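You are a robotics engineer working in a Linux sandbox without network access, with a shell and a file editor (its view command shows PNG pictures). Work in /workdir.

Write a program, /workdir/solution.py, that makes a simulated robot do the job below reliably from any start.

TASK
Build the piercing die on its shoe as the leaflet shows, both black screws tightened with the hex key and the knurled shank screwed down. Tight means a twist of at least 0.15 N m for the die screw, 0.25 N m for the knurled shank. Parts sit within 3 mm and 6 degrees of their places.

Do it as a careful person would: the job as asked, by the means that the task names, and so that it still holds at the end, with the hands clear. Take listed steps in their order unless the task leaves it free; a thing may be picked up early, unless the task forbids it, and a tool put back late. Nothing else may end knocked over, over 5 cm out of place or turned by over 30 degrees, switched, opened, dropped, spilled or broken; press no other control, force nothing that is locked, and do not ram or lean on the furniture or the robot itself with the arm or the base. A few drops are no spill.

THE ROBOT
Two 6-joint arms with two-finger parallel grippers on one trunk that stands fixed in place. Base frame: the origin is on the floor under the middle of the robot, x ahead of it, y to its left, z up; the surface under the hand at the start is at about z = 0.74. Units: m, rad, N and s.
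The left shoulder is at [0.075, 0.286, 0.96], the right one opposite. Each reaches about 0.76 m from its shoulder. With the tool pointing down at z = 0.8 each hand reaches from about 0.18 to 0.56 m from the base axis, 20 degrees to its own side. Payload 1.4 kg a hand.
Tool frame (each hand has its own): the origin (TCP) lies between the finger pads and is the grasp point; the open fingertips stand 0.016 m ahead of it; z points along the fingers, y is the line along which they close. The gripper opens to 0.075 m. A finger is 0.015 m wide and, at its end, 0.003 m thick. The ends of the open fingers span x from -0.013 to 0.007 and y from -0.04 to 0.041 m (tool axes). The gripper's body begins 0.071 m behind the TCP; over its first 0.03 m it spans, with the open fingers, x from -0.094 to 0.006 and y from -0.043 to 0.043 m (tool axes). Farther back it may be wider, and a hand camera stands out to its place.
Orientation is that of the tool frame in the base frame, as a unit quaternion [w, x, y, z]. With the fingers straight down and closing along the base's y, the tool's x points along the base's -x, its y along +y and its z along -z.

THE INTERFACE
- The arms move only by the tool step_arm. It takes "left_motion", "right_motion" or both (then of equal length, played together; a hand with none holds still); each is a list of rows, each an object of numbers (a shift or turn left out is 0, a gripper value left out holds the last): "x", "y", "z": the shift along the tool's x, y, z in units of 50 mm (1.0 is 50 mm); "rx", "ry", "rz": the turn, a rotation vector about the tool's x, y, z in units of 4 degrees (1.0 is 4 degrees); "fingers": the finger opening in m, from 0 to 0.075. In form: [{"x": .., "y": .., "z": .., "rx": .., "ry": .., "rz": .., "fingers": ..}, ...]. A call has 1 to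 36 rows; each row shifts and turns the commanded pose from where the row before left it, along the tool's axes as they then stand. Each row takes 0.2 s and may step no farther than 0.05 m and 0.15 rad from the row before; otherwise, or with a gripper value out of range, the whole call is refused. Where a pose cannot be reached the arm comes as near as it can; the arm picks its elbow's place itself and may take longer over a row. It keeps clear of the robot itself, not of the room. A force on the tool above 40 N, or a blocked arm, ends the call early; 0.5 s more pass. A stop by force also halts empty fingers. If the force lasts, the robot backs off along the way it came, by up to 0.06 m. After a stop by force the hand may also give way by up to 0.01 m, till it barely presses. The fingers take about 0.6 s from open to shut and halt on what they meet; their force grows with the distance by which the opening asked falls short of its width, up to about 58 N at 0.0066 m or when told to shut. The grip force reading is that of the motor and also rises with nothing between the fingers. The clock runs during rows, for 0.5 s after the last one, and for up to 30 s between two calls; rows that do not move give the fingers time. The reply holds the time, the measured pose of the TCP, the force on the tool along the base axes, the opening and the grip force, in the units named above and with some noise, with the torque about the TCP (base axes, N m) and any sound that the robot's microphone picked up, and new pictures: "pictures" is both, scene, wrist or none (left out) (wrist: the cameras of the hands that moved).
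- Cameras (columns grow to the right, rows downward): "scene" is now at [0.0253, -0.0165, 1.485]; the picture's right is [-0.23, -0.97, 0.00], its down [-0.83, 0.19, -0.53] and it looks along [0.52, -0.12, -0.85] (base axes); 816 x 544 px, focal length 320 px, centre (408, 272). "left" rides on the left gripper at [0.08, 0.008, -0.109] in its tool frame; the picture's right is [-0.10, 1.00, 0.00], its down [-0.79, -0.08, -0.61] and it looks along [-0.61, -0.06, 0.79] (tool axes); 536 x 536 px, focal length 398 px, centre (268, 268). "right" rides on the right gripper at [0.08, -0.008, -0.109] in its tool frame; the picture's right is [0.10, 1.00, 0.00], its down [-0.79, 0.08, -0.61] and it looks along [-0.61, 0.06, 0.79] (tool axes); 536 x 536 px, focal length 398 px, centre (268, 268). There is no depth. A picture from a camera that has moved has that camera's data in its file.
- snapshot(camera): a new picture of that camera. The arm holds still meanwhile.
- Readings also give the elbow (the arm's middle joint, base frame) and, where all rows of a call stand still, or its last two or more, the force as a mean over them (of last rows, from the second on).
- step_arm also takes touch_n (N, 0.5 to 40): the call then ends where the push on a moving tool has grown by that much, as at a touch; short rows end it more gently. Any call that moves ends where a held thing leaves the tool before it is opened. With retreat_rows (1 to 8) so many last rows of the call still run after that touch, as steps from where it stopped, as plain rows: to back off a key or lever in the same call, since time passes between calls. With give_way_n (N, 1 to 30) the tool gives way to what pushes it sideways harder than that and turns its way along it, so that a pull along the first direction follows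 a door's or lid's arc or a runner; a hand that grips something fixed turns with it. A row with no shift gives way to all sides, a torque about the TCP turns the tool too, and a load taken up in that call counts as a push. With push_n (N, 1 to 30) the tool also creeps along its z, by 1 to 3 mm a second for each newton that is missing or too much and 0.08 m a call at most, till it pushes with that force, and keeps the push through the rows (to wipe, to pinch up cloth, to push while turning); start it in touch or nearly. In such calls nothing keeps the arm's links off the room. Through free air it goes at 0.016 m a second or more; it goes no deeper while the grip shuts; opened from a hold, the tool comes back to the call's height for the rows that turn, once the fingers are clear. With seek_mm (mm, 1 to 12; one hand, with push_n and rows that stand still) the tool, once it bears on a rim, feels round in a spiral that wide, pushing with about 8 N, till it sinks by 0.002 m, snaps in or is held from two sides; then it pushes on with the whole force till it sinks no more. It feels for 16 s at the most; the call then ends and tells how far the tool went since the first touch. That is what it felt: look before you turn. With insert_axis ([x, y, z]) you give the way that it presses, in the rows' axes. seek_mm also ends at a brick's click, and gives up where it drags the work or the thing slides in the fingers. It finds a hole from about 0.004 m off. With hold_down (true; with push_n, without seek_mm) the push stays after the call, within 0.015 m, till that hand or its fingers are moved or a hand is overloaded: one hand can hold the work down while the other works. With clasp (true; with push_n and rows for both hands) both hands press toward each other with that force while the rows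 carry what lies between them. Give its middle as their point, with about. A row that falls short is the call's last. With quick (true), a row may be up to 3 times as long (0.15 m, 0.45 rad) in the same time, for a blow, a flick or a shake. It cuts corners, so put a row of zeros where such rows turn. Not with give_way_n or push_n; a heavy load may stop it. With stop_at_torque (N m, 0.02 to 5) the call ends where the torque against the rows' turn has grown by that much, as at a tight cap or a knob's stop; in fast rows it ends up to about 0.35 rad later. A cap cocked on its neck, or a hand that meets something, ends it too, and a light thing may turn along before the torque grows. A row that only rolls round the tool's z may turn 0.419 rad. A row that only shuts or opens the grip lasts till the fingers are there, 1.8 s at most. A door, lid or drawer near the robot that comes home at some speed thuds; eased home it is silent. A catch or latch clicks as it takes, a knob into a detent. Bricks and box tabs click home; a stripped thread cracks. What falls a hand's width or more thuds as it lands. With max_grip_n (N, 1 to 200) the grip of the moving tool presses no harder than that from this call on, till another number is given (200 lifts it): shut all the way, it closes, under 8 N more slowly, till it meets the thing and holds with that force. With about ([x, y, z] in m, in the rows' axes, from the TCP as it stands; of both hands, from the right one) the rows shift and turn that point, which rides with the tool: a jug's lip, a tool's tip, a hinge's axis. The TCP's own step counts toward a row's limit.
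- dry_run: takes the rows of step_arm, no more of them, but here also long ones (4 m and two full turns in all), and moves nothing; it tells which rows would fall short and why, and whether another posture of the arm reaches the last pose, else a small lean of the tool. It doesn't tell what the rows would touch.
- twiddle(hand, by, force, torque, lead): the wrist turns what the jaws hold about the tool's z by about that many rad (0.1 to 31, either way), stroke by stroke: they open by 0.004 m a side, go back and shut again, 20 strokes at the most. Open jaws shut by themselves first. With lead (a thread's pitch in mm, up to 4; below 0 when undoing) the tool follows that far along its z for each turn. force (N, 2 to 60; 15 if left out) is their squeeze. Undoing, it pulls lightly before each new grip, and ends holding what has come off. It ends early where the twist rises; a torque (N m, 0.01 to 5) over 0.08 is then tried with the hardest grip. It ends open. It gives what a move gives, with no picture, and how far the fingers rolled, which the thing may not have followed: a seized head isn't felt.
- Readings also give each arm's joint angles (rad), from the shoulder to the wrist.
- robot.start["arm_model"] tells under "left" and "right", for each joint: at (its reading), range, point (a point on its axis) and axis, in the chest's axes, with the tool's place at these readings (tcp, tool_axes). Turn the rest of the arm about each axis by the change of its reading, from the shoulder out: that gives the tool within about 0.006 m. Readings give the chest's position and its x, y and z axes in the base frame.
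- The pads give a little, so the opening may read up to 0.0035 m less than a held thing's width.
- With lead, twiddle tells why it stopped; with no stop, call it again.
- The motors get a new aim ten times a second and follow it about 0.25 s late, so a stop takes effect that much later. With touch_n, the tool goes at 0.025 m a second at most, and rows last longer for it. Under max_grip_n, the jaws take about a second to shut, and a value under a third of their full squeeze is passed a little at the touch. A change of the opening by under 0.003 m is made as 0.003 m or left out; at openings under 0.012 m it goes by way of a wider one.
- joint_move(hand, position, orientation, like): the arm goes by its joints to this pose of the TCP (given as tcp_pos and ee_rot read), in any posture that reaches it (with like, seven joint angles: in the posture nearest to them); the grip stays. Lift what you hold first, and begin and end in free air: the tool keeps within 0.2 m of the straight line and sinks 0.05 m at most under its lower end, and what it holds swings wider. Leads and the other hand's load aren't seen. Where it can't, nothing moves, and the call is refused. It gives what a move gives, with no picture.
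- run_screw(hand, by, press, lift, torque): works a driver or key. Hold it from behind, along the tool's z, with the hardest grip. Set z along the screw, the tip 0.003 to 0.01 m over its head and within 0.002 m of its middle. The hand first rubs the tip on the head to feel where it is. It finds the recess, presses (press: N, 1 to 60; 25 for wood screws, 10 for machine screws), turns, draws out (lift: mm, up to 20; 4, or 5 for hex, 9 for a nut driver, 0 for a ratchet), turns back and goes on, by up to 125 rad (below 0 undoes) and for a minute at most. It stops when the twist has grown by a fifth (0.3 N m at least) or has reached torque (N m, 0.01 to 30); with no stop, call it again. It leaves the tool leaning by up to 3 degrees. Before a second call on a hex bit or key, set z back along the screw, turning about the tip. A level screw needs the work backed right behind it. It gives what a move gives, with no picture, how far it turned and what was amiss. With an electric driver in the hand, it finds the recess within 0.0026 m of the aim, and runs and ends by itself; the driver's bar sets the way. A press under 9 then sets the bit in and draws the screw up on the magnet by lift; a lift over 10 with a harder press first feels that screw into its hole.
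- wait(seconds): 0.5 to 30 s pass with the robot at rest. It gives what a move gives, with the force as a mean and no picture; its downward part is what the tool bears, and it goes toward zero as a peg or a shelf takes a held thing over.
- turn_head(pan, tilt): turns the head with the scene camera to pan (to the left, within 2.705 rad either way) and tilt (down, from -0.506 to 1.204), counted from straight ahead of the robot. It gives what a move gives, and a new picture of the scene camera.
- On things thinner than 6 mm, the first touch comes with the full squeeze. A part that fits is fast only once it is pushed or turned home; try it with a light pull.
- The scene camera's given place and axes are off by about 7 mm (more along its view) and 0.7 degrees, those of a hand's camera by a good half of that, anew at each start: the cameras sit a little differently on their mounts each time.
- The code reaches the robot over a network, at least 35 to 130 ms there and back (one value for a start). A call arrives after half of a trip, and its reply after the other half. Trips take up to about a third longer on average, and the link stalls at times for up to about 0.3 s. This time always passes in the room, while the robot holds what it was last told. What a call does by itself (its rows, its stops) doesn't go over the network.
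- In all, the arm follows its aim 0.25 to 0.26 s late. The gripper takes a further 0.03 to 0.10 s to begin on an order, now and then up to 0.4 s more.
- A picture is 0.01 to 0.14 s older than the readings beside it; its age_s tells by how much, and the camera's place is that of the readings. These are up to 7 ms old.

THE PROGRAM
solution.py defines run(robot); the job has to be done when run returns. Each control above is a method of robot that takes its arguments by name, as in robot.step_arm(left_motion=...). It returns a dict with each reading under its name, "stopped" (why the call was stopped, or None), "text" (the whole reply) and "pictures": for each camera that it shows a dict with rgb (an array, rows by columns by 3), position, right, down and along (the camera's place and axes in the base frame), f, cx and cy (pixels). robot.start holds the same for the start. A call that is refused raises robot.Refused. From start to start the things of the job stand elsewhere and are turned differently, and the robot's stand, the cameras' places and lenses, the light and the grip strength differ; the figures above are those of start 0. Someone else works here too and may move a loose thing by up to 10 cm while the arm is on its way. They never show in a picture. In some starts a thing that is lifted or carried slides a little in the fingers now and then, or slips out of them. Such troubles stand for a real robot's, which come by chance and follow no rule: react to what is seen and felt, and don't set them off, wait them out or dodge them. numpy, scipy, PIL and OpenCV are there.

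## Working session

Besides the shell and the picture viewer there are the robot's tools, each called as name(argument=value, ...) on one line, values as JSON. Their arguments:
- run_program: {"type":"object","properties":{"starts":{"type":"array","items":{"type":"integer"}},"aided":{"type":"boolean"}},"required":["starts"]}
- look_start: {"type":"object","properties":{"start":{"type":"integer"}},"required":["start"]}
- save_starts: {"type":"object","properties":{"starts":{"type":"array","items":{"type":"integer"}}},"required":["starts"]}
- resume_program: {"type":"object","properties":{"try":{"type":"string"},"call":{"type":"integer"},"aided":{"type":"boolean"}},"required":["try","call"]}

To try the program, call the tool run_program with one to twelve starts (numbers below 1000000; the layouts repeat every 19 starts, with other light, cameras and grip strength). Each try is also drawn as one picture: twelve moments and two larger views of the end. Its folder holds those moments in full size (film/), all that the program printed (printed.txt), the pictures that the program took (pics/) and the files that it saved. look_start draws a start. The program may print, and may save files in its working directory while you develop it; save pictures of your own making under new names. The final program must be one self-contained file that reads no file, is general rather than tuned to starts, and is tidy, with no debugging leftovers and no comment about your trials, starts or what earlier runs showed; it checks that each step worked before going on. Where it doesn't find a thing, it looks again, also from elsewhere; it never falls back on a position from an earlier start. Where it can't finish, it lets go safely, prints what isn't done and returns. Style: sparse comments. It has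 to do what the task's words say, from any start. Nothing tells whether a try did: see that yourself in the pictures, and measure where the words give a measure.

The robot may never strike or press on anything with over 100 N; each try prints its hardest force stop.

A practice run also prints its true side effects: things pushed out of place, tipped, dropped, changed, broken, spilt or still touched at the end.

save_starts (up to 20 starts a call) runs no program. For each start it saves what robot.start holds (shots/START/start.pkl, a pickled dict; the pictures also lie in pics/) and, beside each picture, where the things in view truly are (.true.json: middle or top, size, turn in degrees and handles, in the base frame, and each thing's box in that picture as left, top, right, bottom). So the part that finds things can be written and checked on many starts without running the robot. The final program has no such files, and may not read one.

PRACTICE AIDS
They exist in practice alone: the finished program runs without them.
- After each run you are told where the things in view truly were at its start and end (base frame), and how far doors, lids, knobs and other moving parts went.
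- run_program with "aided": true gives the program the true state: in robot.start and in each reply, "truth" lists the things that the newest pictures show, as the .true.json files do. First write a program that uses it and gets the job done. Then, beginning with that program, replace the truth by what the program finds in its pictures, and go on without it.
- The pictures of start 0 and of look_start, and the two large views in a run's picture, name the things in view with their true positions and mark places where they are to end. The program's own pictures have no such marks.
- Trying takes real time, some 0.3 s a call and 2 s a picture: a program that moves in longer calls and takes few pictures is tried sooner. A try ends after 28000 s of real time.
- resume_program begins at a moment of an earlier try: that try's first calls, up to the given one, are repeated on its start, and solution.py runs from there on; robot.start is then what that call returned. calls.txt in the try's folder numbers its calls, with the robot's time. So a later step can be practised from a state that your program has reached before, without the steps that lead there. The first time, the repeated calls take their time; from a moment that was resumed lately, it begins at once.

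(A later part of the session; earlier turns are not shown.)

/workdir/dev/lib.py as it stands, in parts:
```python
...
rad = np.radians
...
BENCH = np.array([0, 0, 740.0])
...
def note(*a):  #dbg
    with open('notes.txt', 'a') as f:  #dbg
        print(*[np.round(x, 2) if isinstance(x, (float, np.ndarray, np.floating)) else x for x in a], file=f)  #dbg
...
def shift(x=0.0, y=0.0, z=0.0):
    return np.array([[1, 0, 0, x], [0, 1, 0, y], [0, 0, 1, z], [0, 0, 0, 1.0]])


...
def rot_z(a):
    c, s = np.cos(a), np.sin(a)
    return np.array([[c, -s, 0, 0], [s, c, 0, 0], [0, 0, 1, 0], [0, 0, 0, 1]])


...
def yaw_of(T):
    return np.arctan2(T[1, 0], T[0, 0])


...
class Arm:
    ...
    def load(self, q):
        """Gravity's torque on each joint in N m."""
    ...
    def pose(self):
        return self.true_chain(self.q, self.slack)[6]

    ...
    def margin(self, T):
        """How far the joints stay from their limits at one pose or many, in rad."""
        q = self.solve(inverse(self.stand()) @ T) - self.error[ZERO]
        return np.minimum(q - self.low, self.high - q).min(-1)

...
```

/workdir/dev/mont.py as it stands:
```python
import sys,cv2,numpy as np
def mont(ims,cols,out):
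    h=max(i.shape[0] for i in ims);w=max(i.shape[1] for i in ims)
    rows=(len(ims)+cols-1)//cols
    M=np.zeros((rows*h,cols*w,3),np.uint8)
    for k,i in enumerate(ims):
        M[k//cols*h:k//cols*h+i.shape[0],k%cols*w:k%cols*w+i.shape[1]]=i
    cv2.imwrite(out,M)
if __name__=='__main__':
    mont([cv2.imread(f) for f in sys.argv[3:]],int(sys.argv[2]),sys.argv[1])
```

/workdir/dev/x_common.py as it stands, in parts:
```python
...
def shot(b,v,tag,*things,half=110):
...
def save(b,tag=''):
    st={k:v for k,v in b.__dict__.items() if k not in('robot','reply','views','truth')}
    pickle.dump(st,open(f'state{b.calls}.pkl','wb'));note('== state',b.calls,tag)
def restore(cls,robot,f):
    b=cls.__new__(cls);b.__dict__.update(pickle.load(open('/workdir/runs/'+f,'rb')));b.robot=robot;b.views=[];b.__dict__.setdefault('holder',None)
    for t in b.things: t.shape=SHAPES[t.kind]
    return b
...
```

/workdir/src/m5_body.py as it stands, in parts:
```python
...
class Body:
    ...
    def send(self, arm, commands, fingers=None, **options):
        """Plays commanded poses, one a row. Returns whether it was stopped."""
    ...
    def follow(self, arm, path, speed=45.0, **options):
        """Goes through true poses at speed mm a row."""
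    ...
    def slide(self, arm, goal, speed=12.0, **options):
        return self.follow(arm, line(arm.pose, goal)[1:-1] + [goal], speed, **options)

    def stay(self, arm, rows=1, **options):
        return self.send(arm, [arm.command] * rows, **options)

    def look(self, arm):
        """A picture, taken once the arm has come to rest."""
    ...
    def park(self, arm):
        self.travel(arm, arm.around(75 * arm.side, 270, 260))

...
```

```bash
cd /workdir && cat src/m7_plan.py src/m8_hands.py
```

```text
# ---------------------------------------------------------------- choosing grasps

# Which solids of a part the fingers may take, and how far under their tops.
GRIPPED = {'pin': {0: (7, 10, 14)}, 'button': {1: (3, 5), 0: (9,)}, 'screw': {1: (2.5, 4.5), 0: (12,)},
           'pillar': {0: (18, 35, 55)}, 'spring': {0: (10, 18)}, 'bush': {1: (3, 5), 0: (10,)},
           'punch': {1: (4, 6), 0: (15,)}, 'shank': {2: (10, 18), 1: (5,)}, 'block': {0: (6, 8)}, 'plate': {0: (8, 10)}}
PINCHES = ((4, 14), (3, 13), (1.5, 11), (0, 8), (-3, 3))


def on_pads(points):
    x, z = points[:, 0], points[:, 2]
    return (x < 6) & (z < 15) & (z > -12) & (x > np.interp(-z, -FINGER[:, 0], FINGER[:, 1]) + 1)


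class Hold:
    """A way to hold a part: the tool's pose in the part's frame, and the width between the fingers."""

    def __init__(self, pose, pinch, width, cost):
        self.pose, self.pinch, self.width, self.cost = pose, pinch, width, cost

    def askew(self, angle):
        """The tool's pose for a grip in which the jaws swing the part round by an angle."""
        point = apply(self.pose, self.pinch)
        return shift(*point) @ rot_x(angle) @ shift(*-point) @ self.pose


@cache
def holds(kind):
    shape, found = SHAPES[kind], []
    itself = Obstacles([Thing(kind, np.eye(4))])
    finger, hand = hand_cloud(0)
    for index, depths in GRIPPED[kind].items():
        solid = shape.solids[index]
        middle, half = solid.pose[2, 3], solid.half
        ways = [(0, 2 * half[1], 0)] + [(np.pi / 2, 2 * half[0], 2)] * (kind == 'block')
        span = np.arange(0.25 - half[2], half[2], 0.5)
        face = np.array(list(product([0] if solid.round else (-6, -3, 0, 3, 6), [0], middle + span)))
        tilts = [t for t in (*range(-160, 161, 8), 52, 60) if solid.round or abs(t) < 65]
        for (turn, width, extra), tilt, depth, (x, z) in product(ways, tilts, depths, PINCHES):
            T = rot_z(turn) @ shift(z=middle + half[2] - depth) @ pointing(0, rad(tilt)) @ shift(-x, 0, -z)
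            contact = on_pads(apply(inverse(T), apply(rot_z(turn), face))).mean() * 2 * half[2]
            cloud = np.vstack([finger + (0, width / 2 + 3, 0, 0), hand])
            if contact > 4 and (itself.distance(apply(T, cloud[:, :3]), 70) - cloud[:, 3]).min() > 1:
                found.append(Hold(T, (x, 0, z), width, extra + 14 / min(contact, 20) + max(z - 11, 0) ** 2 / 6))
    if shape.round and shape.height < 66:
        for side, (x, z) in product((-1, 1), PINCHES[:4]):
            T = shift(z=shape.height / 2) @ rot_x(side * np.pi / 2) @ shift(-x, 0, -z)
            found.append(Hold(T, (x, 0, z), shape.height, 4 + z / 4))
    return found


def variants(kind, pose):
    """The poses in which a part looks the same."""
    shape = SHAPES[kind]
    if not shape.round:
        return [pose, pose @ rot_z(np.pi)]
    if pose[2, 2] < -0.9 and kind in REVERSIBLE:
        pose = pose @ shift(z=shape.height) @ rot_x(np.pi)
    if abs(pose[2, 2]) > 0.9:
        return [pose @ rot_z(rad(a)) for a in range(0, 360, 15)]
    ends = [pose] + [pose @ shift(z=shape.height) @ rot_x(np.pi)] * (kind in REVERSIBLE)
    return [T @ rot_z(np.arctan2(T[2, 1], T[2, 0]) + rad(a)) for T in ends for a in (*range(0, 360, 15), -7, 7, 173, 187)]


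class Stance:
    """Where a hand stands at a part, how far it rises from there and how wide it opens."""

    def __init__(self, arm, hold, tool, rise, drop, opening, cost):
        self.arm, self.hold, self.tool, self.part = arm, hold, tool, tool @ inverse(hold.pose)
        self.rise, self.drop, self.opening, self.cost = rise, drop, opening, cost


class Site:
    """The ways in which the hands can come straight down on a part at a pose.

    A part that goes into or onto hosts comes from above their mouth, and may be let go a little early.
    """

    def __init__(self, body, thing, pose, hosts=(), mouth=None, drops=(0,), others=None, skews=(0,)):
        self.body, self.pose, self.hosts, self.mouth, self.drops, self.known = body, pose, hosts, mouth, drops, {}
        self.holds, parts = holds(thing.kind), np.array(variants(thing.kind, pose))
        others = others or body.others(thing)
        self.firm = Obstacles([t for t in others if t.firm])
        self.loose = Obstacles([t for t in others if not t.firm])
        self.tools = tools = np.concatenate([parts @ np.array([h.askew(a) if a else h.pose for h in self.holds])[:, None]
                                             for a in skews], 1)
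        top = apply(pose, thing.shape.vertices)[:, 2].max()
        self.rises = np.maximum(top + 26 - tools[..., 2, 3], 20 if mouth is None else mouth + 12 - pose[2, 3])
        tilt, lean = np.arccos(-tools[..., 2, 2].clip(-1, 1)), abs(tools[..., 2, 1])
        usable = (tilt < 1.45) & (lean < 0.6)
        awkward = 1.35 * tilt ** 2 + 8 * lean + 10 * np.repeat(np.abs(skews), len(parts))
        ends = np.array([tools[usable]] * 2)
        ends[1, :, 2, 3] += self.rises[usable]
        self.strain = {}
        for arm in body.arms:
            margin = np.zeros(usable.shape)
            margin[usable] = arm.margin(ends).min(0)
            self.strain[arm] = np.where(margin > 0.015, 0.12 / margin.clip(0.01, 0.6) + awkward, np.inf)

    def stance(self, arm, index):
        if (arm, index) not in self.known:
            self.known[arm, index] = self.search(arm, index)
        return self.known[arm, index]

    def search(self, arm, index):
        hold, strain, best = self.holds[index], self.strain[arm][index], None
        for i in np.argsort(strain)[:np.isfinite(strain).sum()]:
            for drop, room in product(self.drops, (7, 3.5, 2)):
                cost = strain[i] + 10 / room ** 2 + drop / 6
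                if best and best.cost < cost + 0.1:
                    continue
                opening, rise = min(hold.width + 2 * room, 75), self.rises[index, i]
                cost += self.crowding(self.body.cloud(arm, opening), shift(z=drop) @ self.tools[index, i], rise - drop)
                if cost < (best.cost if best else 50):
                    best = Stance(arm, hold, self.tools[index, i], rise, drop, opening, cost)
        return best

    def crowding(self, cloud, T, rise):
        points, radii = apply(T, cloud[:, :3]), cloud[:, 3]
        if (points[:, 2] - radii).min() < -0.5:
            return np.inf
        firm, loose = min(6, 6 * ((points[:, 2] + 0.5) / (radii + 0.5)).min() - 5.5), 12
        for z in np.linspace(0, rise, 2 + int(rise / 22)):
            firm = min(firm, (self.firm.distance(points + z * UP, 60) - radii).min())
            if firm < -1.5:
                return np.inf
            loose = min(loose, (self.loose.distance(points + z * UP, 65) - radii).min())
            if loose < 0.8:
                return np.inf
        return 1.8 / max(firm, 0.5) + 3 * max(0.5 - firm, 0) + 12 / loose - 1.3

    def best_cost(self):
        """The cost of the handiest stance."""
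        best = transfer(self, self)
        return best[0] / 2 if best else np.inf


def transfer(source, target, bound=40.0):
    """The cheapest pair of stances that carries a part from one site to another, with its cost."""
    arms, best = list(source.strain), None
    least = np.array([source.strain[arm].min(1) + target.strain[arm].min(1) for arm in arms])
    least += [hold.cost + 0.5 for hold in source.holds]
    for side, index in zip(*np.unravel_index(np.argsort(least, None), least.shape)):
        if least[side, index] > bound:
            break
        if (a := source.stance(arms[side], index)) and (b := target.stance(arms[side], index)):
            if a.hold.cost + a.cost + b.cost < bound:
                bound = a.hold.cost + a.cost + b.cost
                best = (bound, a, b)
    return best


class Planner(Surveyor):
    """Finds a way to bring a part to a site, with a stop between where one grasp cannot do it."""

    def free_places(self, thing, count):
        """Clear places on the bench, spread out, the handiest first."""
        grid = np.mgrid[180:700:15, -800:800:15, 10:11].reshape(3, -1).T.astype(float)
        size = max(thing.shape.radius, thing.shape.height / 2)
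        grid = grid[self.on_bench(grid, 35 + size)]
        room = Obstacles(self.others(thing)).distance(grid, 200) - size
        reach = np.array([norm(grid[:, :2] - arm.base[:2], axis=1) for arm in self.arms])
        cost = 900 / np.clip(room, 1, 70) + np.maximum(reach - 400, 0).sum(0) / 12 + np.maximum(300 - reach, 0).sum(0) / 4
        cost[room < 14] = np.inf
        places = []
        while len(places) < count and np.isfinite(cost.min()):
            places.append(grid[cost.argmin(), :2])
            cost[norm(grid[:, :2] - places[-1], axis=1) < 70] = np.inf
        return places

    def stops(self, thing):
        """Sites where a part can be set down on its way, each with a price for the risk."""
        kind, shape = thing.kind, thing.shape
        others = self.others(thing) + [Thing('die', self.shoe.pose)]
        upright = thing.pose[2, 2] > 0.9
        if not upright and kind in ('shank', 'pillar', 'screw'):
            taken = Obstacles([t for t in others if not t.firm])
            foot = shape.solids[0]
            for x, y, z, radius in self.rack.shape.holes:
                pose = self.rack.pose @ shift(x, y, max(6, z - 2 * foot.half[2]))
                if foot.half[0] + 0.2 < radius < foot.half[0] + 2 and taken.distance(apply(pose, shape.skin)).min() > 8:
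                    yield Site(self, thing, pose, [self.rack], z, (0, 4, 8), others), 1
        for x, y in self.free_places(thing, 6):
            for tilt in RESTS[kind]:
                if tilt == 0 or not upright and tilt < 180:
                    for yaw in [0] if shape.round and tilt == 0 else range(0, 360 if shape.round else 180, 45):
                        yield Site(self, thing, flat(x, y, rad(yaw)) @ resting(kind, tilt), others=others), 1.5 * (tilt > 0)

    def route(self, thing, target, direct=True):
        """The cost of the best way, its first two stances, and the site that they lead to."""
        source = Site(self, thing, thing.pose)
        if source.best_cost() > 7:
            source = Site(self, thing, thing.pose, skews=(0, -0.2, 0.2))
        way = direct and transfer(source, target)
        best = (*way, target) if way else (90.0, None, None, None)
        floor = source.best_cost() + target.best_cost() + 5
        for site, risk in self.stops(thing) if best[0] > floor else ():
            spent = 3 + risk
            if first := transfer(source, site, min(best[0] - spent - 2.5, 40)):
                second = transfer(site, target, min(best[0] - spent - first[0], 40))
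                if (total := spent + first[0] + (second[0] if second else 45)) < best[0]:
                    best = (total, *first[1:], site)
        return best

    def cut_off(self, thing):
        """Whether the growing die would get between the hands and a part."""
        others = [t for t in self.others(thing) if t.firm]
        return (Site(self, thing, thing.pose, others=others + [Thing('die', self.shoe.pose)]).best_cost()
                > Site(self, thing, thing.pose, others=others).best_cost() + 2.5)


# ---------------------------------------------------------------- handling parts

# Where a part is tried when it lands on the rim of its hole.
PECKS = [(0, 0)] + [(r * np.cos(a), r * np.sin(a)) for r, count in ((3, 6), (6, 10))
                    for a in np.arange(count) * 2 * np.pi / count + r]


class Handler(Planner):
    """Picks parts up and sets them down."""

    def descend(self, arm, goal, point, heights):
        """Steps down through heights above a pose, steering a point of the tool back over its place.

        Returns the pose that has to be asked for to get there.
        """
        trim = np.zeros(3)
        for z in heights:
            self.slide(arm, shift(*trim + z * UP) @ goal, 10)
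            miss = apply(goal, point) + z * UP - apply(arm.pose, point)
            trim += 0.7 * np.clip(miss, -4, 4)
        note('   miss', miss)  #dbg
        return shift(*trim) @ goal

    def press_down(self, arm, goal, point, step=6.0):
        """Lowers the tool to a pose, or till it bears on something. Returns how far a point of it is short."""
        level = apply(goal, point)[2]
        while True:
            height = max(apply(arm.pose, point)[2] - level - step, -1)
            stopped = self.follow(arm, [shift(z=height) @ goal], 3)
            short = apply(arm.pose, point)[2] - level
            if stopped or height == -1 or short > height + 0.7 * step:
                note('   down', short, height, apply(arm.pose, point)[:2] - apply(goal, point)[:2], 'F', arm.force)  #dbg
                return short

    def spot(self, thing, view):
        """Finds a part anew near where it was."""
        others = self.others(thing)
        guess = Guess(thing.kind, thing.pose, self.evidence([view]), others).search(8, rad(16)).or_reversed()
        pose = guess.thing.pose
        fit = Fit([view], thing, pose, sliding(thing, pose, 1.5, 0.05, 0.5), others, (4, 3, 2, 2))
        note('  spot', thing.kind, 'q', guess.quality, guess.cover, 'share', fit.share, fit.count, guess.thing.middle - thing.middle, fit.moved if fit.share else '')  #dbg
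        shot(self, view, 'spot', Thing(thing.kind, fit.pose if fit.share > 0.4 else pose))  #dbg
        if guess.quality < 0.25 and fit.share < 0.6:
            raise Lost(thing, 'is not where it was')
        thing.pose = fit.pose if fit.share > 0.4 else pose

    def pick(self, thing, stance):
        arm, hold = stance.arm, stance.hold
        variant = inverse(thing.pose) @ stance.part
        self.use(arm)
        self.travel(arm, shift(z=stance.rise) @ stance.tool, min(stance.opening + 20, 75))
        self.spot(thing, self.look(arm))
        thing.pose = thing.pose @ variant
        goal = thing.pose @ hold.pose
        if norm(goal[:3, :3] - stance.tool[:3, :3]) > 0.7:
            raise Trouble(f'the {thing.kind} lies otherwise than it seemed')
        self.slide(arm, shift(z=stance.rise) @ goal, fingers=stance.opening)
        self.descend(arm, goal, (0, 0, 10), (min(stance.rise, 20), 10, 4, 0))
        self.stay(arm, 1, fingers=0)
        note('  grip', arm.width, hold.width, untwist(inverse(goal) @ arm.pose) * [1, 1, 1, 57, 57, 57])  #dbg
        if not -3.6 < arm.width - hold.width < 1:
            self.let_go(arm, stance)
            raise Lost(thing, 'did not come between the fingers')
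        slip = untwist(inverse(arm.pose) @ goal) * (1, 0, 1, 0, 1, 0)
        self.holder, self.held, self.grip, self.clamp = arm, thing, twist(slip) @ inverse(hold.pose), arm.width
        self.slide(arm, shift(z=max(stance.rise, 35)) @ goal, 8)

    def check_grip(self, view):
        """Sets right how the part sits in the fingers."""
        thing = self.held
        pinch = adjoint(inverse(self.grip) @ shift(z=8))
        fit = Fit([view], thing, view.tool @ self.grip, pinch @ np.diag([1.2, 0.5, 1.2, 0.005, 0.006, 0.005]), (), (5, 3, 2, 2))
        note('  in hand', fit.share, fit.count, fit.moved * [1.2, .5, 1.2, .57, 1.43, .57] if fit.share else '', view.width)  #dbg
        if fit.share > 0.4:
            self.grip = inverse(view.tool) @ fit.pose
        thing.pose = view.tool @ self.grip

    def let_go(self, arm, stance):
        if self.held:
            self.send(arm, [shift(z=1) @ arm.reading])
            self.held.pose = arm.pose @ self.grip
        self.holder = self.held = None
        self.stay(arm, 1, fingers=stance.opening)
        self.slide(arm, shift(z=stance.rise) @ arm.pose)

    def correction(self, view, hosts, point):
        """How a view has the world shifted near a point, judged by things that stay put."""
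        group = Group(hosts, point)
        fit = Fit([view], group, group.pose, np.diag([2.5, 2.5, 1.2, 0.005, 0.005, 0.005]), self.things, (7, 4, 2, 2))
        note('  host', [h.kind for h in hosts], fit.share, fit.count, untwist(inverse(group.pose) @ fit.pose) * [1, 1, 1, 57, 57, 57])  #dbg
        return fit.pose @ inverse(group.pose) if fit.share > 0.45 and fit.count > 25 else np.eye(4)

    def bring(self, stance, site):
        """Carries the held part over a site. Returns where the part has to go as this arm has it."""
        arm = stance.arm
        self.travel(arm, shift(z=stance.rise) @ stance.part @ inverse(self.grip))
        view = self.look(arm)
        self.check_grip(view)
        change = self.correction(view, site.hosts, np.r_[site.pose[:2, 3], site.mouth]) if site.hosts else np.eye(4)
        shot(self, view, 'host', self.held, *[Thing(h.kind, change @ h.pose) for h in site.hosts])  #dbg
        return change @ stance.part

    def set_down(self, stance, site):
        arm, part = stance.arm, self.bring(stance, site)
        foot, depth = self.grip[:3, 3], site.mouth - site.pose[2, 3] if site.hosts else 0
        for x, y in PECKS:
            heights = depth + np.array((9, 5, 2.5) if (x, y) == (0, 0) else (5, 2.5))
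            goal = self.descend(arm, shift(x, y) @ part @ inverse(self.grip), foot, heights)
            short = stance.drop + self.press_down(arm, shift(z=stance.drop) @ goal, foot)
            if not site.hosts or short < max(depth - 6, stance.drop + 2.5):
                return self.let_go(arm, stance)
            note('  PECK', x, y, short)  #dbg
            self.slide(arm, shift(z=depth + 8) @ goal)
        raise Trouble(f'the {self.held.kind} does not go in')
```

```bash
cd /workdir && cat dev/x_common.py dev/x_c.py dev/x_b.py dev/data.py dev/build.py dev/sh.py dev/t4.py dev/p2.py; cat dev/x_d.py dev/k3.py
```

```text
import sys,types
_m=types.ModuleType('lib');_m.__dict__.update(globals());sys.modules['lib']=_m
for _c in list(globals().values()):
    if isinstance(_c,type) and _c.__module__=='<run_path>': _c.__module__='lib'
KIND={'guide pillar':'pillar','dowel pin':'pin','die button':'button','die spring':'spring','punch':'punch','die screw':'screw','guide bush':'bush','punch plate':'plate','die block':'block','knurled shank':'shank','red hex key':'key','leaflet':'leaflet'}
def finish(b,extra=None):
    st={k:v for k,v in b.robot.start.items() if k!='pictures'}
    st['pictures']={k:{a:c for a,c in v.items() if a!='rgb'} for k,v in b.robot.start['pictures'].items()}
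    pickle.dump(dict(start=st,log=LOG,err=[a.error for a in b.arms],things=[(t.kind,t.pose) for t in b.things],sight=[(s[0].name,s[1],s[2],s[3].kind,s[4],s[5]) for s in b.calibration.sightings],tips=[(v.arm.name,p) for v,p in b.calibration.tips],scene=(b.scene.rgb,b.scene.f,b.scene.pose),truth=getattr(b,'alltruth',None),extra=extra,bench=getattr(b,'bench',None)),open('log.pkl','wb'))
def gather(b,r):
    if not hasattr(b,'alltruth'): b.alltruth={}
    if r.get('truth'): b.truth=r['truth']
    for t in r.get('truth') or []: b.alltruth[(t['name'],tuple(np.round(t['centre'],2)))]=t
def snap(b,arm,tag=''):
    r=b.robot.snapshot(camera=arm.name);gather(b,r);v=View(r['pictures'][arm.name],arm)
    LOG.append(('pic',arm.name,tag,v.rgb,arm.q,arm.slack,arm.width));return v
def shot(b,v,tag,*things,half=110):
    import copy
    b.shots=getattr(b,'shots',0)+1
    if not os.path.exists('shots'): os.mkdir('shots')
    im=np.clip((v.rgb[:,:,::-1]/255.)**.8*255,0,255).astype(np.uint8);s=360/half/2
    c=np.clip(v.project(things[0].middle).astype(int),half,536-half)
    im=cv2.resize(im[c[1]-half:c[1]+half,c[0]-half:c[0]+half],(360,360),interpolation=cv2.INTER_CUBIC)
    for t,col in zip(things,[(0,255,0),(0,255,255),(255,0,255),(255,255,0)]):
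        P=edge_points(v,t,t.pose,[o for o in b.things if o is not t and o.kind!=t.kind or norm(o.middle-t.middle)>20])[0]
        for p in v.project(apply(t.pose,P)): cv2.circle(im,tuple(np.round(((p-c+half+.5)*s-.5)*8).astype(int).tolist()),6,col,-1,cv2.LINE_AA,3)
    cv2.putText(im,f'{b.calls} {tag} {things[0].kind}',(3,14),0,.5,(255,255,255),1,cv2.LINE_AA)
    cv2.imwrite(f'shots/{b.calls:04d}_{b.shots:03d}_{tag}.png',im)
    pickle.dump(dict(view=v,tag=tag,things=things,all=b.things,held=b.held,grip=b.grip,bench=b.bench),open(f'shots/{b.calls:04d}_{b.shots:03d}_{tag}.pkl','wb'))
def save(b,tag=''):
    st={k:v for k,v in b.__dict__.items() if k not in('robot','reply','views','truth')}
    pickle.dump(st,open(f'state{b.calls}.pkl','wb'));note('== state',b.calls,tag)
def restore(cls,robot,f):
    b=cls.__new__(cls);b.__dict__.update(pickle.load(open('/workdir/runs/'+f,'rb')));b.robot=robot;b.views=[];b.__dict__.setdefault('holder',None)
    for t in b.things: t.shape=SHAPES[t.kind]
    return b
def bye(b):
    for a in b.arms: b.park(a)
    b.robot.turn_head(pan=2.6,tilt=-0.4)


def tr(b,*names):
    return [(t['name'][:9],np.array(t['centre'])*1e3-BENCH,t['yaw'],t['tilt']) for t in getattr(b,'truth',[]) if any(n in t['name'] for n in names)]
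def watch(b,arm,point,dist=170,tilt=(10,45)):
    obstacles=Obstacles(b.others());cloud=b.cloud(arm,75);best=None
    for _ in range(400):
        x=b.random.uniform((dist,-60,tilt[0],-10),(dist+120,60,tilt[1],10));T=b.aim(arm,point,*x)
        if arm.margin(T)>.05 and b.gap(cloud,T,obstacles)>15 and not Obstacles(b.others(b.key)).hidden(point[None],(T@arm.eye)[:3,3])[0]:
            c=x[0]+abs(x[1])
            if best is None or c<best[0]: best=(c,T)
    return best[1]


SEQ=[('pin',PINS,5,25,(0,3,6),'shoe'),('block',[(0,0)],25,40,(0,3),'shoe pin'),('button',PUNCHES,25,41,(0,3,6),'block'),('screw',SCREWS,25,41,(0,3,6),'block'),('pillar',PILLARS,6,25,(0,),'shoe block'),('spring',PILLARS,25,116,(0,8,16),'pillar'),('plate',[(0,0)],75,116,(0,),'pillar'),('bush',PILLARS,75,116,(0,3,6),'pillar'),('punch',PUNCHES,56,93,(0,4,8),'plate')]
def put(b,kind,p,z,mouth,drops,hosts):
    T=b.shoe.pose@shift(*p,z);hosts=[t for t in b.things if t.firm and t.kind in hosts.split()]
    if kind in('spring','bush'): hosts=[min(hosts,key=lambda h:norm(h.pose[:2,3]-T[:2,3]))]
    t=[t for t in b.things if t.kind==kind and not t.firm][0]
    for k in range(4):
        dst=Site(b,t,T,hosts,mouth,drops)
        c,s,d,site=b.route(t,dst)
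        note(t.kind,'plan',s.arm.name,c,'tilt',round(np.degrees(np.arctan2(s.hold.pose[0,2],-s.hold.pose[2,2]))),s.hold.pose[:3,3],'drop',d.drop,'direct' if site is dst else site.pose[:3,3])
        try: b.pick(t,s)
        except Lost: raise
        except Trouble as e: note('TROUBLE',e);continue
        b.set_down(d,site)
        t.pose=site.pose
        if site is dst: break
    t.firm=True
    shot(b,b.look(s.arm),'after',t,*hosts);save(b,t.kind)

def run(robot):
    b=restore(Handler,robot,'035_start1/state597.pkl')
    for t in b.things:
        if t.kind=='punch': t.pose[2,3]=56
    t=[t for t in b.things if t.kind=='shank'][0];hosts=[t for t in b.things if t.kind in('plate','punch','bush')]
    for k in range(4):
        dst=Site(b,t,b.shoe.pose@shift(z=91),hosts,104)
        c,s,d,site=b.route(t,dst)
        note(t.kind,'plan',s.arm.name,c,'tilt',round(np.degrees(np.arctan2(s.hold.pose[0,2],-s.hold.pose[2,2]))),s.hold.pose[:3,3],'direct' if site is dst else site.pose[:3,3])
        b.pick(t,s);note(tr(b,'shank'))
        if site is dst: break
        b.set_down(d,site);t.pose=site.pose
    b.part=b.bring(d,site);b.d=d;save(b);note(tr(b,'shank','plate'))
    arm=d.arm;foot=b.grip[:3,3]
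    goal=b.descend(arm,b.part@inverse(b.grip),foot,(12,8,5));b.goal=goal;save(b)
    for z in (3,1,-1,-3,-5):
        b.follow(arm,[shift(z=z)@goal],3);v=b.look(arm)
        note(z,apply(arm.pose,foot)-b.part[:3,3],arm.force,tr(b,'shank'))
    shot(b,v,'down',Thing('shank',arm.pose@b.grip),half=160);save(b)


def run(robot):
    b=Handler(robot);b.find_fixtures();gather(b,b.reply);b.calibrate();b.map_bench()
    b.take_stock();save(b)
    bye(b);finish(b)
from lib import *
import glob
from mont import mont
def load(f):
    d=pickle.load(open(f,'rb'))
    arms={n:Arm(n,d['start']) for n in('left','right')};V=[]
    for n,p,q,sl,w in d['views']:
        a=arms.get(n)
        if a: a.q,a.slack,a.width=q,sl,w
        V.append(View(p,a))
    T={}
    for L in d['truth']:
        for t in L or []: T[(t['name'],tuple(np.round(t['centre'],2)))]=t
    return arms,V,list(T.values())
def ortho(v,x0,x1,y0,y1,z,s):
    x,y=np.meshgrid(np.arange(x1,x0,-s),np.arange(y1,y0,-s),indexing='ij')
    return sample(v.rgb,v.project(np.dstack([x,y,0*x+z])))[:,:,::-1].copy()
class Run:
    def __init__(s,f):
        if not f.endswith('pkl'): f=sorted(glob.glob(f'/workdir/runs/{f}/log.pkl'))[-1]
        s.d=d=pickle.load(open(f,'rb'));s.arms={n:Arm(n,d['start']) for n in('left','right')}
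        for a,e in zip(s.arms.values(),d['err']): a.error=e
        s.things=[Thing(*t) for t in d['things']];s.truth=list((d['truth'] or {}).values())
        s.pics=[l for l in d['log'] if l[0] in('pic','cal')]
    def view(s,l):
        if isinstance(l,int): l=s.pics[l]
        a=s.arms[l[1]];a.q,a.slack,a.width=l[4:7];p=dict(s.d['start']['pictures'][l[1]],rgb=l[3]);v=View(p,a);v.tag=l[2];return v
    def thing(s,k): return [t for t in s.things if t.kind==k][0]
def overlay(v,things,centre=None,half=60,s=4,others=(),gamma=.8):
    im=np.clip((v.rgb[:,:,::-1]/255.)**gamma*255,0,255).astype(np.uint8)
    c=np.array([268,268]) if centre is None else np.clip(v.project(centre).astype(int),half,536-half)
    if centre is None: half=268
    im=cv2.resize(im[c[1]-half:c[1]+half,c[0]-half:c[0]+half],None,fx=s,fy=s,interpolation=cv2.INTER_CUBIC)
    for t in things:
        P=edge_points(v,t,t.pose,others)[0]
        for p in v.project(apply(t.pose,P)): cv2.circle(im,tuple(np.round(((p-c+half+.5)*s-.5)*8).astype(int).tolist()),7,(0,255,0),-1,cv2.LINE_AA,3)
    return im
def state(f):
    b=Handler.__new__(Handler);b.__dict__.update(pickle.load(open('/workdir/runs/'+f,'rb')));b.__dict__.setdefault('holder',None);return b
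def tilt_of(h): return round(np.degrees(np.arctan2(h.pose[0,2],-h.pose[2,2])))
def layout_dir(n): return '019_start1' if n==1 else f'024_start{n}' if n in(0,3,4,6,7,8,9) else f'025_start{n}'
def layout(n):
    b=layout0(n)
    for t in b.things: t.shape=SHAPES[t.kind]
    r=Run(layout_dir(n));b.views=[r.view(l) for l in r.pics];b.locate_leaflet(b.views);b.truth=r.truth
    b.bench[b.bench[:,0]>b.bench[:,0].mean(),0]-=45
    return b
def layout0(n): return state(layout_dir(n)+'/'+sorted(glob.glob(f'/workdir/runs/{layout_dir(n)}/state*.pkl'))[0].split('/')[-1])
exec('KIND='+open('/workdir/dev/x_common.py').read().split('KIND=')[1].split('def finish')[0])
import sys,glob,re,os
os.chdir('/workdir')
final='final' in sys.argv
main=[a for a in sys.argv[1:] if a!='final']
files=sorted(f for f in glob.glob('src/m*.py') if not (main and 'main' in f))+main
s=''.join(open(f).read() for f in files)
if final:
    s=''.join(l for l in s.splitlines(True) if '#dbg' not in l)
    s=re.sub(r'\n{4,}','\n\n\n',s)
open('solution.py','w').write(s)
open('dev/lib.py','w').write(''.join(open(f).read() for f in sorted(glob.glob('src/m*.py'))))
compile(s,'solution.py','exec')
import sys,glob,cv2
from mont import mont
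d=sorted(glob.glob(f'/workdir/runs/{sys.argv[1]}'))[-1];pat=sys.argv[2] if len(sys.argv)>2 else '';lo,hi=(int(a) for a in sys.argv[3:5]) if len(sys.argv)>4 else (0,1e9)
F=[f for f in sorted(glob.glob(d+'/shots/*.png')) if any(p in f.split('/')[-1] for p in pat.split(',')) and lo<=int(f.split('/')[-1][:4])<=hi][:16]
mont([cv2.imread(f) for f in F],4 if len(F)>6 or len(F)==4 else min(3,len(F)),'/workdir/v/a.png');print(len(F))
from data import *
import lib,sys
from multiprocessing import Pool
def detect(n):
    b=layout(n);t0=time.time();Q=[]
    lib.note=lambda*a:Q.append(a) if a[0]=='  part' else 0
    old=[t for t in b.things if t.kind in PARTS];b.things=[t for t in b.things if t.kind not in PARTS]
    F=recognise(PARTS,b.evidence(b.views),b.things,np.r_[b.bench.min(0),b.bench.max(0)])
    F=[getattr(f,'thing',f) for f in F]
    TT=[(KIND[t['name']],np.array(t['centre'])*1e3-BENCH,t['tilt']) for t in b.truth] or [(f.kind,f.middle,np.degrees(np.arccos(f.pose[2,2]))) for f in old]
    A=[(f.middle,min((t[1] for t in TT if t[0]==f.kind),key=lambda p:norm(p-f.middle),default=f.middle+999)) for f in F]
    A=np.array([a for a in A if norm(a[0]-a[1])<40]);M,_=cv2.estimateAffinePartial2D(A[:,0,:2].copy(),A[:,1,:2].copy(),method=cv2.LMEDS)
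    o=[]
    for f,q in zip(F,Q):
        p=M@np.r_[f.middle[:2],1];c=min((t for t in TT if t[0]==f.kind),key=lambda t:norm(t[1][:2]-p),default=None)
        e=norm(c[1][:2]-p) if c else -1
        bad=e>4 or c and abs(c[2]-q[3])>6
        if bad or q[4]<.9 or q[6]<1.6: o.append(f"{f.kind}{q[3]}:q{q[4]:.2f},c{q[6]:.1f}"+(f",BAD e{e:.0f}({f.middle[0]:.0f},{f.middle[1]:.0f})" if bad else ''))
    Mi=np.linalg.inv(np.r_[M,[[0,0,1]]])
    miss=[(k,(Mi@np.r_[c[:2],1])[:2].round(),t) for k,c,t in TT if k in PARTS and not any(f.kind==k and norm(M@np.r_[f.middle[:2],1]-c[:2])<10 for f in F)]
    print(n,len(b.views),f'{time.time()-t0:.0f}s',len(F),' '.join(o),'MISSED' if miss else '',*miss,flush=True)
    pickle.dump([(f.kind,f.pose) for f in F],open(f'../runs/{layout_dir(n)}/found.pkl','wb'))
if __name__=='__main__':
    with Pool(2) as p: p.map(detect,[int(a) for a in sys.argv[1:]] or range(19),1)
from p1 import *
import sys
from multiprocessing import Pool
def job(n):
    b=layout(n);t0=time.time()
    for t in b.things:
        if t.kind in SHAPES: t.shape=SHAPES[t.kind]
    B=[a.base[:2] for a in b.arms]
    s=[t for t in b.things if t.kind=='shank']
    h=''
    if s: d=min((s[0].middle[:2]-x for x in B),key=norm);h=f'shank r{norm(d):.0f} t{np.degrees(np.arccos(s[0].pose[2,2])):.0f} a{np.degrees(wrap(np.arctan2(s[0].pose[1,2],s[0].pose[0,2])-np.arctan2(d[1],d[0]))):.0f}'
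    o=dry(b,False);print(n,h,f'{time.time()-t0:.0f}s\n   '+'\n   '.join(o),flush=True)
if __name__=='__main__':
    with Pool(2) as p: p.map(job,[int(a) for a in sys.argv[1:]] or range(19),1)


def run(robot):
    b=restore(Handler,robot,'032_start1/state456.pkl');L,R=b.arms;key=b.key
    screw=[t for t in b.things if t.kind=='screw' and t.firm][0];blk=[t for t in b.things if t.kind=='block'][0]
    head=b.head
    def rep(tag,text=False):
        K=R.pose@b.grip
        note(tag,'tip',K[:3,3]-head,'yaw',round(np.degrees(yaw_of(K)),1),'c-r',R.command[:3,3]-R.reading[:3,3],'F',R.force,'Tz',R.torque[2],[(t[1][2].round(),t[2],t[3]) for t in tr(b,'key','screw') if t[1][2]>20])
        if text or b.reply['stopped']: note(b.reply['stopped'])
    def up(d,n=1,**o): b.send(R,[shift(z=d*k/n)@R.command for k in range(1,n+1)],**o)
    def turn(a,n,**o):
        p=(R.command@b.grip)[:3,3];A=inverse(R.pose)@R.reading;ax=(R.reading@inverse(R.pose))[:3,2]
        b.send(R,[shift(*p)@twist(np.r_[0,0,0,ax*rad(a)*k/n])@shift(*-p)@R.command for k in range(1,n+1)],**o)
    b.stay(R,1,pictures='wrist');rep('start')
    for tq in (.3,.3,.3,.5,.5,.8,1.2,1.6):
        turn(6,2);up(-2)
        p=(R.command@b.grip)[:3,3];turn(-24,12,stop_at_torque=tq,pictures='wrist');rep(f'tq{tq}');note([(k,v) for k,v in b.reply.items() if 'sound' in k or 'hear' in k],R.width)
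    for k in range(6): turn(-2,1,pictures='wrist');rep('pos')
    note(list(b.reply))
from data import *
exec(open('k2.py').read().split('for n in range')[0])
for n in range(19):
    b=layout(n);o=[]
    for lean,psi in ((0,22),(0,45),(10,20),(45,0),(45,20),(30,0)):
        best=(-1,)
        for arm in b.arms:
          for s in(1,-1):
            for tilt in range(0,81,8):
              for f in (0,np.pi):
                H=hold(s*lean,tilt)
                m=max(min(arm.margin(T),arm.margin(shift(z=28)@T)) for T in [b.key.pose@rot_z(f+rad(p))@H for p in(-psi,0,psi)])
                if m>0.08:
                    st=min(stroke(arm,b.shoe.pose@shift(*p,48),H) for p in SCREWS)
                    if (min(st,130),-abs(tilt))>best[:2]: best=(min(st,130),-abs(tilt),arm.name[0],st,tilt)
        o.append(best[2:])
    print(n,*o)
```

```bash
cd /workdir/dev && export OMP_NUM_THREADS=1 OPENBLAS_NUM_THREADS=1 && python sh.py 036_start1 && tail -5 ../runs/036_start1/calls.txt | cut -c1-200 && cat ../runs/036_start1/printed.txt | tail -5; cat k2.py | head -14
```

```text
3
626 853.9 s step_arm
627 854.0 s snapshot
628 854.7 s step_arm
629 855.5 s step_arm
630 855.5 s snapshot
from data import *
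def hold(lean,tilt,off=0): return shift(off,0,109)@rot_x(rad(lean))@pointing(0,rad(tilt))@shift(0,0,-3)
def stroke(arm,T,H):
    ys=np.arange(-180,180,5);P=np.array([T@rot_z(rad(y))@H for y in ys])
    ok=np.minimum(arm.margin(P),arm.margin(shift(z=20)@P))>0.06
    best=c=0
    for o in np.r_[ok,ok]:
        c=c+1 if o else 0;best=max(best,c)
    return min(max(best-1,0)*5,360)
for n in range(19):
    b=layout(n);o=[]
    for lean in (0,20,45,90):
        best=(-1,)
        for arm in b.arms:
```

View /workdir/v/a.png

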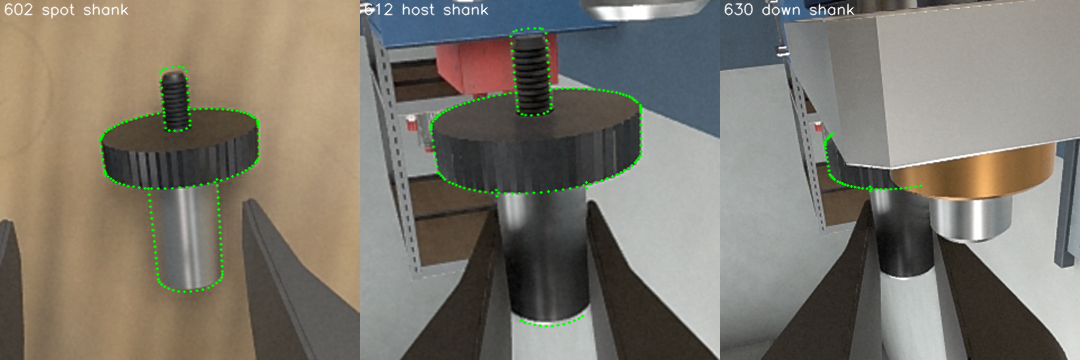

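```bash
cd /workdir && cat > dev/x_e.py <<'EOF'

def run(robot):
    b=restore(Handler,robot,'036_start1/state630.pkl');d=b.d;arm=d.arm;t=b.held
    def rep(tag):
        K=arm.pose@b.grip
        note(tag,'foot',K[:3,3]-b.part[:3,3],'tilt',np.degrees(np.arccos(K[2,2])),'yaw',round(np.degrees(yaw_of(K)),1),'F',arm.force,'Tz',arm.torque[2],arm.width,[(np.array(x['centre'])*1e3-BENCH,x['yaw'],x['tilt']) for x in b.truth if 'shank' in x['name']],[v for k,v in b.reply.items() if 'sound' in k or 'hear' in k])
    P=b.part[:3,3]
    note('margins',[(a,round(float(arm.margin(shift(*P)@rot_z(rad(a))@shift(*-P)@b.goal)),2)) for a in range(-90,91,15)])
    b.stay(arm,1,pictures='wrist');rep('start')
    for a in (-10,-20,-30):
        b.follow(arm,[shift(*P)@rot_z(rad(a))@shift(*-P)@shift(z=-3)@b.goal],12,pictures='wrist');rep(a)
    b.send(arm,[shift(z=0.5)@arm.reading]);b.holder=b.held=None
    b.stay(arm,1,fingers=40,pictures='wrist');rep('open')
    b.stay(arm,5,pictures='wrist');rep('open')
    b.slide(arm,arm.pose@shift(z=-40));v=b.look(arm);rep('back')
    t.pose=b.shoe.pose@shift(z=92)
    shot(b,v,'down',t,half=160);save(b)
    b.park(arm);b.robot.turn_head(pan=2.6,tilt=-0.4)
EOF
python dev/build.py dev/x_common.py dev/x_e.py
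```

```text
(no output)
```

resume_program(try="036_start1", call=630, aided=true)

```text
start 1: the program ran to its end; ended at 875 s after 12 calls; force stops 0; side effects: none; picture: runs/037_start1/film.png
truly, at the start (base frame, m): guide pillar middle [0.493, 0.22, 0.801], turned -90.0 degrees; dowel pin middle [0.571, 0.049, 0.757], turned -74.0 degrees; die button middle [0.655, 0.178, 0.752], turned 39.0 degrees; die spring middle [0.592, -0.161, 0.765], turned 62.0 degrees; punch middle [0.355, -0.022, 0.764], turned 161.0 degrees; guide pillar middle [0.493, 0.17, 0.801], turned -90.0 degrees; dowel pin middle [0.605, 0.137, 0.757], turned 37.0 degrees; die button middle [0.375, 0.023, 0.752], turned -173.0 degrees; die spring middle [0.535, -0.288, 0.765], turned 70.0 degrees; guide bush middle [0.48, -0.378, 0.753], turned -77.0 degrees; punch middle [0.273, -0.118, 0.764], turned -120.0 degrees; die block middle [0.356, -0.33, 0.748], turned 153.0 degrees; punch plate middle [0.361, -0.175, 0.749], turned 80.0 degrees; die screw middle [0.599, -0.094, 0.745], turned 7.0 degrees; die screw middle [0.57, 0.097, 0.745], turned -115.0 degrees; knurled shank middle [0.651, 0.09, 0.759], turned 116.0 degrees
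truly, at the end (base frame, m): guide pillar middle [0.458, -0.169, 0.8], turned -79.0 degrees; die spring middle [0.458, -0.169, 0.79], turned 62.0 degrees; guide bush middle [0.459, -0.054, 0.83], turned -106.0 degrees; punch middle [0.459, -0.124, 0.82], turned -36.0 degrees; guide pillar middle [0.459, -0.053, 0.8], turned -122.0 degrees; die spring middle [0.458, -0.053, 0.79], turned 100.0 degrees; guide bush middle [0.459, -0.169, 0.83], turned -57.0 degrees; punch middle [0.459, -0.099, 0.82], turned 119.0 degrees; punch plate middle [0.459, -0.112, 0.824], turned 90.0 degrees; knurled shank middle [0.459, -0.112, 0.864], turned 86.0 degrees
```

```bash
cd /workdir && cat runs/037_start1/notes.txt
```

```text
margins [(-90, -1.13), (-75, -1.05), (-60, -0.84), (-45, -0.2), (-30, 0.3), (-15, 0.57), (0, 0.64), (15, 0.54), (30, 0.52), (45, 0.57), (60, 0.69), (75, 0.49), (90, 0.23)]
start foot [ 0.35 -2.72  1.66] tilt 0.49 yaw -75.8 F [-3.   4.4  5.5] Tz 0.04 19.2 [(array([ 459., -112.,  125.]), 115.0, 0)] []
-10 foot [ 0.26 -2.65  1.78] tilt 0.62 yaw -85.3 F [-4.6  4.1  1.2] Tz 0.08 19.2 [(array([ 460., -112.,  125.]), 106.0, 0)] []
-20 foot [ 0.39 -1.93  1.92] tilt 0.45 yaw -95.3 F [-4.1  3.2 -0.2] Tz 0.08 19.2 [(array([ 459., -112.,  125.]), 96.0, 0)] []
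-30 foot [ 0.09 -1.76  1.44] tilt 0.35 yaw -104.9 F [-5.9  2.6 -1.2] Tz 0.11 19.2 [(array([ 459., -112.,  124.]), 86.0, 0)] []
open foot [-0.11 -0.53  1.76] tilt 0.45 yaw -104.8 F [ 2.6 -0.9 -1.2] Tz 0.01 40.0 [(array([ 459., -112.,  124.]), 86.0, 0)] []
open foot [-0.21 -0.53  1.86] tilt 0.45 yaw -104.8 F [ 3.8 -2.  -2.2] Tz 0.0 40.0 [(array([ 459., -112.,  124.]), 86.0, 0)] []
back foot [10.08 37.87  8.78] tilt 0.64 yaw -104.7 F [-0.6 -0.1 -1.7] Tz 0.03 40.0 [(array([ 459., -112.,  124.]), 86.0, 0)] []
== state 640 
```

```bash
cd /workdir && cat runs/033_start1/notes.txt | cut -c1-260 | head -40; python - <<'EOF'
import json,glob
for f in glob.glob('shots/*/*/*scene*.true.json')[:1]+glob.glob('shots/*/*scene*.true.json')[:1]:
    d=json.load(open(f))
    for t in (d if isinstance(d,list) else d['things']): print({k:v for k,v in t.items() if k not in('box',)})
EOF
```

```text
start tip [  8.72  -7.5  -11.26] yaw -19.2 c-r [ 0.   0.2 -0.1] F [2.  1.7 4.7] Tz 0.02 [(np.float64(34.0), 138.0, 0)]
  stop right stopped in row 6 (right hand): the torque grew by the amount asked; the commanded pose is now the measured one [] [2.8 2.6 4.5]
tq0.3 tip [  9.04  -7.52 -11.32] yaw -20.1 c-r [0. 0. 0.] F [2.8 2.6 4.5] Tz 0.0 [(np.float64(34.0), 137.0, 0)]
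stopped in row 6 (right hand): the torque grew by the amount asked; the commanded pose is now the measured one
[] 17.2
  stop right stopped in row 6 (right hand): the torque grew by the amount asked; the commanded pose is now the measured one [] [2.2 1.9 2.2]
tq0.3 tip [  8.47  -7.1  -11.02] yaw -21.5 c-r [0. 0. 0.] F [2.2 1.9 2.2] Tz 0.02 [(np.float64(34.0), 136.0, 0)]
stopped in row 6 (right hand): the torque grew by the amount asked; the commanded pose is now the measured one
[] 17.2
  stop right stopped in row 6 (right hand): the torque grew by the amount asked; the commanded pose is now the measured one [] [1.7 2.8 4.1]
tq0.3 tip [  8.33  -7.51 -11.18] yaw -22.6 c-r [0. 0. 0.] F [1.7 2.8 4.1] Tz 0.0 [(np.float64(34.0), 135.0, 0)]
stopped in row 6 (right hand): the torque grew by the amount asked; the commanded pose is now the measured one
[] 17.2
  stop right stopped in row 10 (right hand): the torque grew by the amount asked; the commanded pose is now the measured one [] [2.  0.2 2.4]
tq0.5 tip [  6.07  -8.88 -10.91] yaw -31.9 c-r [0. 0. 0.] F [2.  0.2 2.4] Tz 0.21 [(np.float64(34.0), 127.0, 0)]
stopped in row 10 (right hand): the torque grew by the amount asked; the commanded pose is now the measured one
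[] 17.2
  stop right stopped in row 6 (right hand): the torque grew by the amount asked; the commanded pose is now the measured one [] [2.9 1.7 2.5]
tq0.5 tip [  5.23  -9.37 -11.03] yaw -33.7 c-r [0. 0. 0.] F [2.9 1.7 2.5] Tz 0.05 [(np.float64(34.0), 125.0, 0)]
stopped in row 6 (right hand): the torque grew by the amount asked; the commanded pose is now the measured one
[] 17.2
  stop right stopped in row 12 (right hand): the torque grew by the amount asked; the commanded pose is now the measured one [] [0.6 0.5 1.8]
tq0.8 tip [  2.78 -10.91 -10.48] yaw -47.4 c-r [0. 0. 0.] F [0.6 0.5 1.8] Tz 0.17 [(np.float64(34.0), 112.0, 0)]
stopped in row 12 (right hand): the torque grew by the amount asked; the commanded pose is now the measured one
[] 17.2
tq1.2 tip [ -1.06 -12.41 -10.5 ] yaw -61.3 c-r [ 2.33  0.78 -0.6 ] F [-7.  -4.8 -0.8] Tz 1.05 [(np.float64(34.0), 99.0, 0)]
[] 17.6
tq1.6 tip [ -3.92 -11.79 -10.38] yaw -77.0 c-r [ 4.15 -0.05 -1.43] F [-9.5 -3.7  3. ] Tz 1.25 [(np.float64(34.0), 85.0, 0)]
[] 17.8
pos tip [ -3.45 -11.81 -10.72] yaw -77.4 c-r [ 3.97  0.17 -1.12] F [-16.3  -6.6   0.8] Tz 1.34 [(np.float64(34.0), 85.0, 0)]
pos tip [ -2.9  -11.6  -10.32] yaw -77.6 c-r [ 3.08  0.58 -1.52] F [-7.1  1.   2.6] Tz 1.36 [(np.float64(34.0), 85.0, 0)]
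pos tip [ -3.5  -11.17 -11.03] yaw -77.9 c-r [ 2.69  1.38 -0.71] F [-25.1 -12.5   1.4] Tz 0.97 [(np.float64(34.0), 84.0, 0)]
pos tip [ -3.19 -10.37 -10.95] yaw -77.9 c-r [ 2.29  1.18 -0.81] F [-22.   -9.3  -2.2] Tz 1.3 [(np.float64(34.0), 84.0, 0)]
pos tip [ -2.64 -10.61 -10.74] yaw -77.6 c-r [ 1.58  1.66 -1.  ] F [-14.2  -4.9   3.8] Tz 1.21 [(np.float64(34.0), 83.0, 0)]
pos tip [ -2.56 -10.38 -10.91] yaw -77.6 c-r [ 1.26  1.84 -0.8 ] F [-23.6 -10.7   1.3] Tz 1.16 [(np.float64(34.0), 83.0, 0)]
['stopped', 'text', 'time_s', 'left_tcp_pos', 'left_ee_rot', 'left_contact_force', 'left_ft_torque', 'left_gripper_width', 'left_grasp_force', 'left_joint angles', 'left_elbow', 'right_tcp_pos', 'right_ee_rot', 'right_contact_force', 'right_ft_torque', 'right_
{'name': 'guide pillar', 'centre': [0.443, 0.22, 0.801], 'size': [0.016, 0.016, 0.11], 'yaw': -90.0, 'tilt': 0, 'foot_top_z': [0.746, 0.856]}
{'name': 'dowel pin', 'centre': [0.214, -0.033, 0.757], 'size': [0.01, 0.01, 0.035], 'yaw': 19.0, 'tilt': 0, 'foot_top_z': [0.74, 0.775]}
{'name': 'die button', 'centre': [0.27, 0.173, 0.752], 'size': [0.019, 0.019, 0.025], 'yaw': 64.0, 'tilt': 0, 'foot_top_z': [0.74, 0.765]}
{'name': 'die spring', 'centre': [0.275, -0.344, 0.765], 'size': [0.032, 0.032, 0.05], 'yaw': 85.0, 'tilt': 0, 'foot_top_z': [0.74, 0.79]}
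{'name': 'guide bush', 'centre': [0.586, -0.533, 0.753], 'size': [0.03, 0.03, 0.027], 'yaw': -84.0, 'tilt': 0, 'foot_top_z': [0.74, 0.767]}
{'name': 'punch', 'centre': [0.564, -0.084, 0.764], 'size': [0.014, 0.014, 0.047], 'yaw': 45.0, 'tilt': 0, 'foot_top_z': [0.74, 0.787]}
{'name': 'guide pillar', 'centre': [0.443, 0.17, 0.801], 'size': [0.016, 0.016, 0.11], 'yaw': -90.0, 'tilt': 0, 'foot_top_z': [0.746, 0.856]}
{'name': 'dowel pin', 'centre': [0.381, 0.31, 0.757], 'size': [0.01, 0.01, 0.035], 'yaw': 160.0, 'tilt': 0, 'foot_top_z': [0.74, 0.775]}
{'name': 'die button', 'centre': [0.482, -0.001, 0.752], 'size': [0.019, 0.019, 0.025], 'yaw': -92.0, 'tilt': 0, 'foot_top_z': [0.74, 0.765]}
{'name': 'die spring', 'centre': [0.339, -0.284, 0.765], 'size': [0.032, 0.032, 0.05], 'yaw': -128.0, 'tilt': 0, 'foot_top_z': [0.74, 0.79]}
{'name': 'guide bush', 'centre': [0.527, -0.191, 0.753], 'size': [0.03, 0.03, 0.027], 'yaw': -89.0, 'tilt': 0, 'foot_top_z': [0.74, 0.767]}
{'name': 'punch', 'centre': [0.564, -0.021, 0.764], 'size': [0.014, 0.014, 0.047], 'yaw': 122.0, 'tilt': 0, 'foot_top_z': [0.74, 0.787]}
{'name': 'die block', 'centre': [0.297, -0.119, 0.748], 'size': [0.068, 0.056, 0.016], 'yaw': 11.0, 'tilt': 0, 'foot_top_z': [0.74, 0.756]}
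{'name': 'punch plate', 'centre': [0.38, -0.488, 0.749], 'size': [0.16, 0.05, 0.018], 'yaw': 91.0, 'tilt': 0, 'foot_top_z': [0.74, 0.758]}
{'name': 'die screw', 'centre': [0.441, 0.336, 0.745], 'size': [0.013, 0.013, 0.029], 'yaw': 40.0, 'tilt': 81, 'foot_top_z': [0.737, 0.754]}
{'name': 'die screw', 'centre': [0.516, -0.066, 0.745], 'size': [0.013, 0.013, 0.029], 'yaw': -145.0, 'tilt': 81, 'foot_top_z': [0.737, 0.754]}
```

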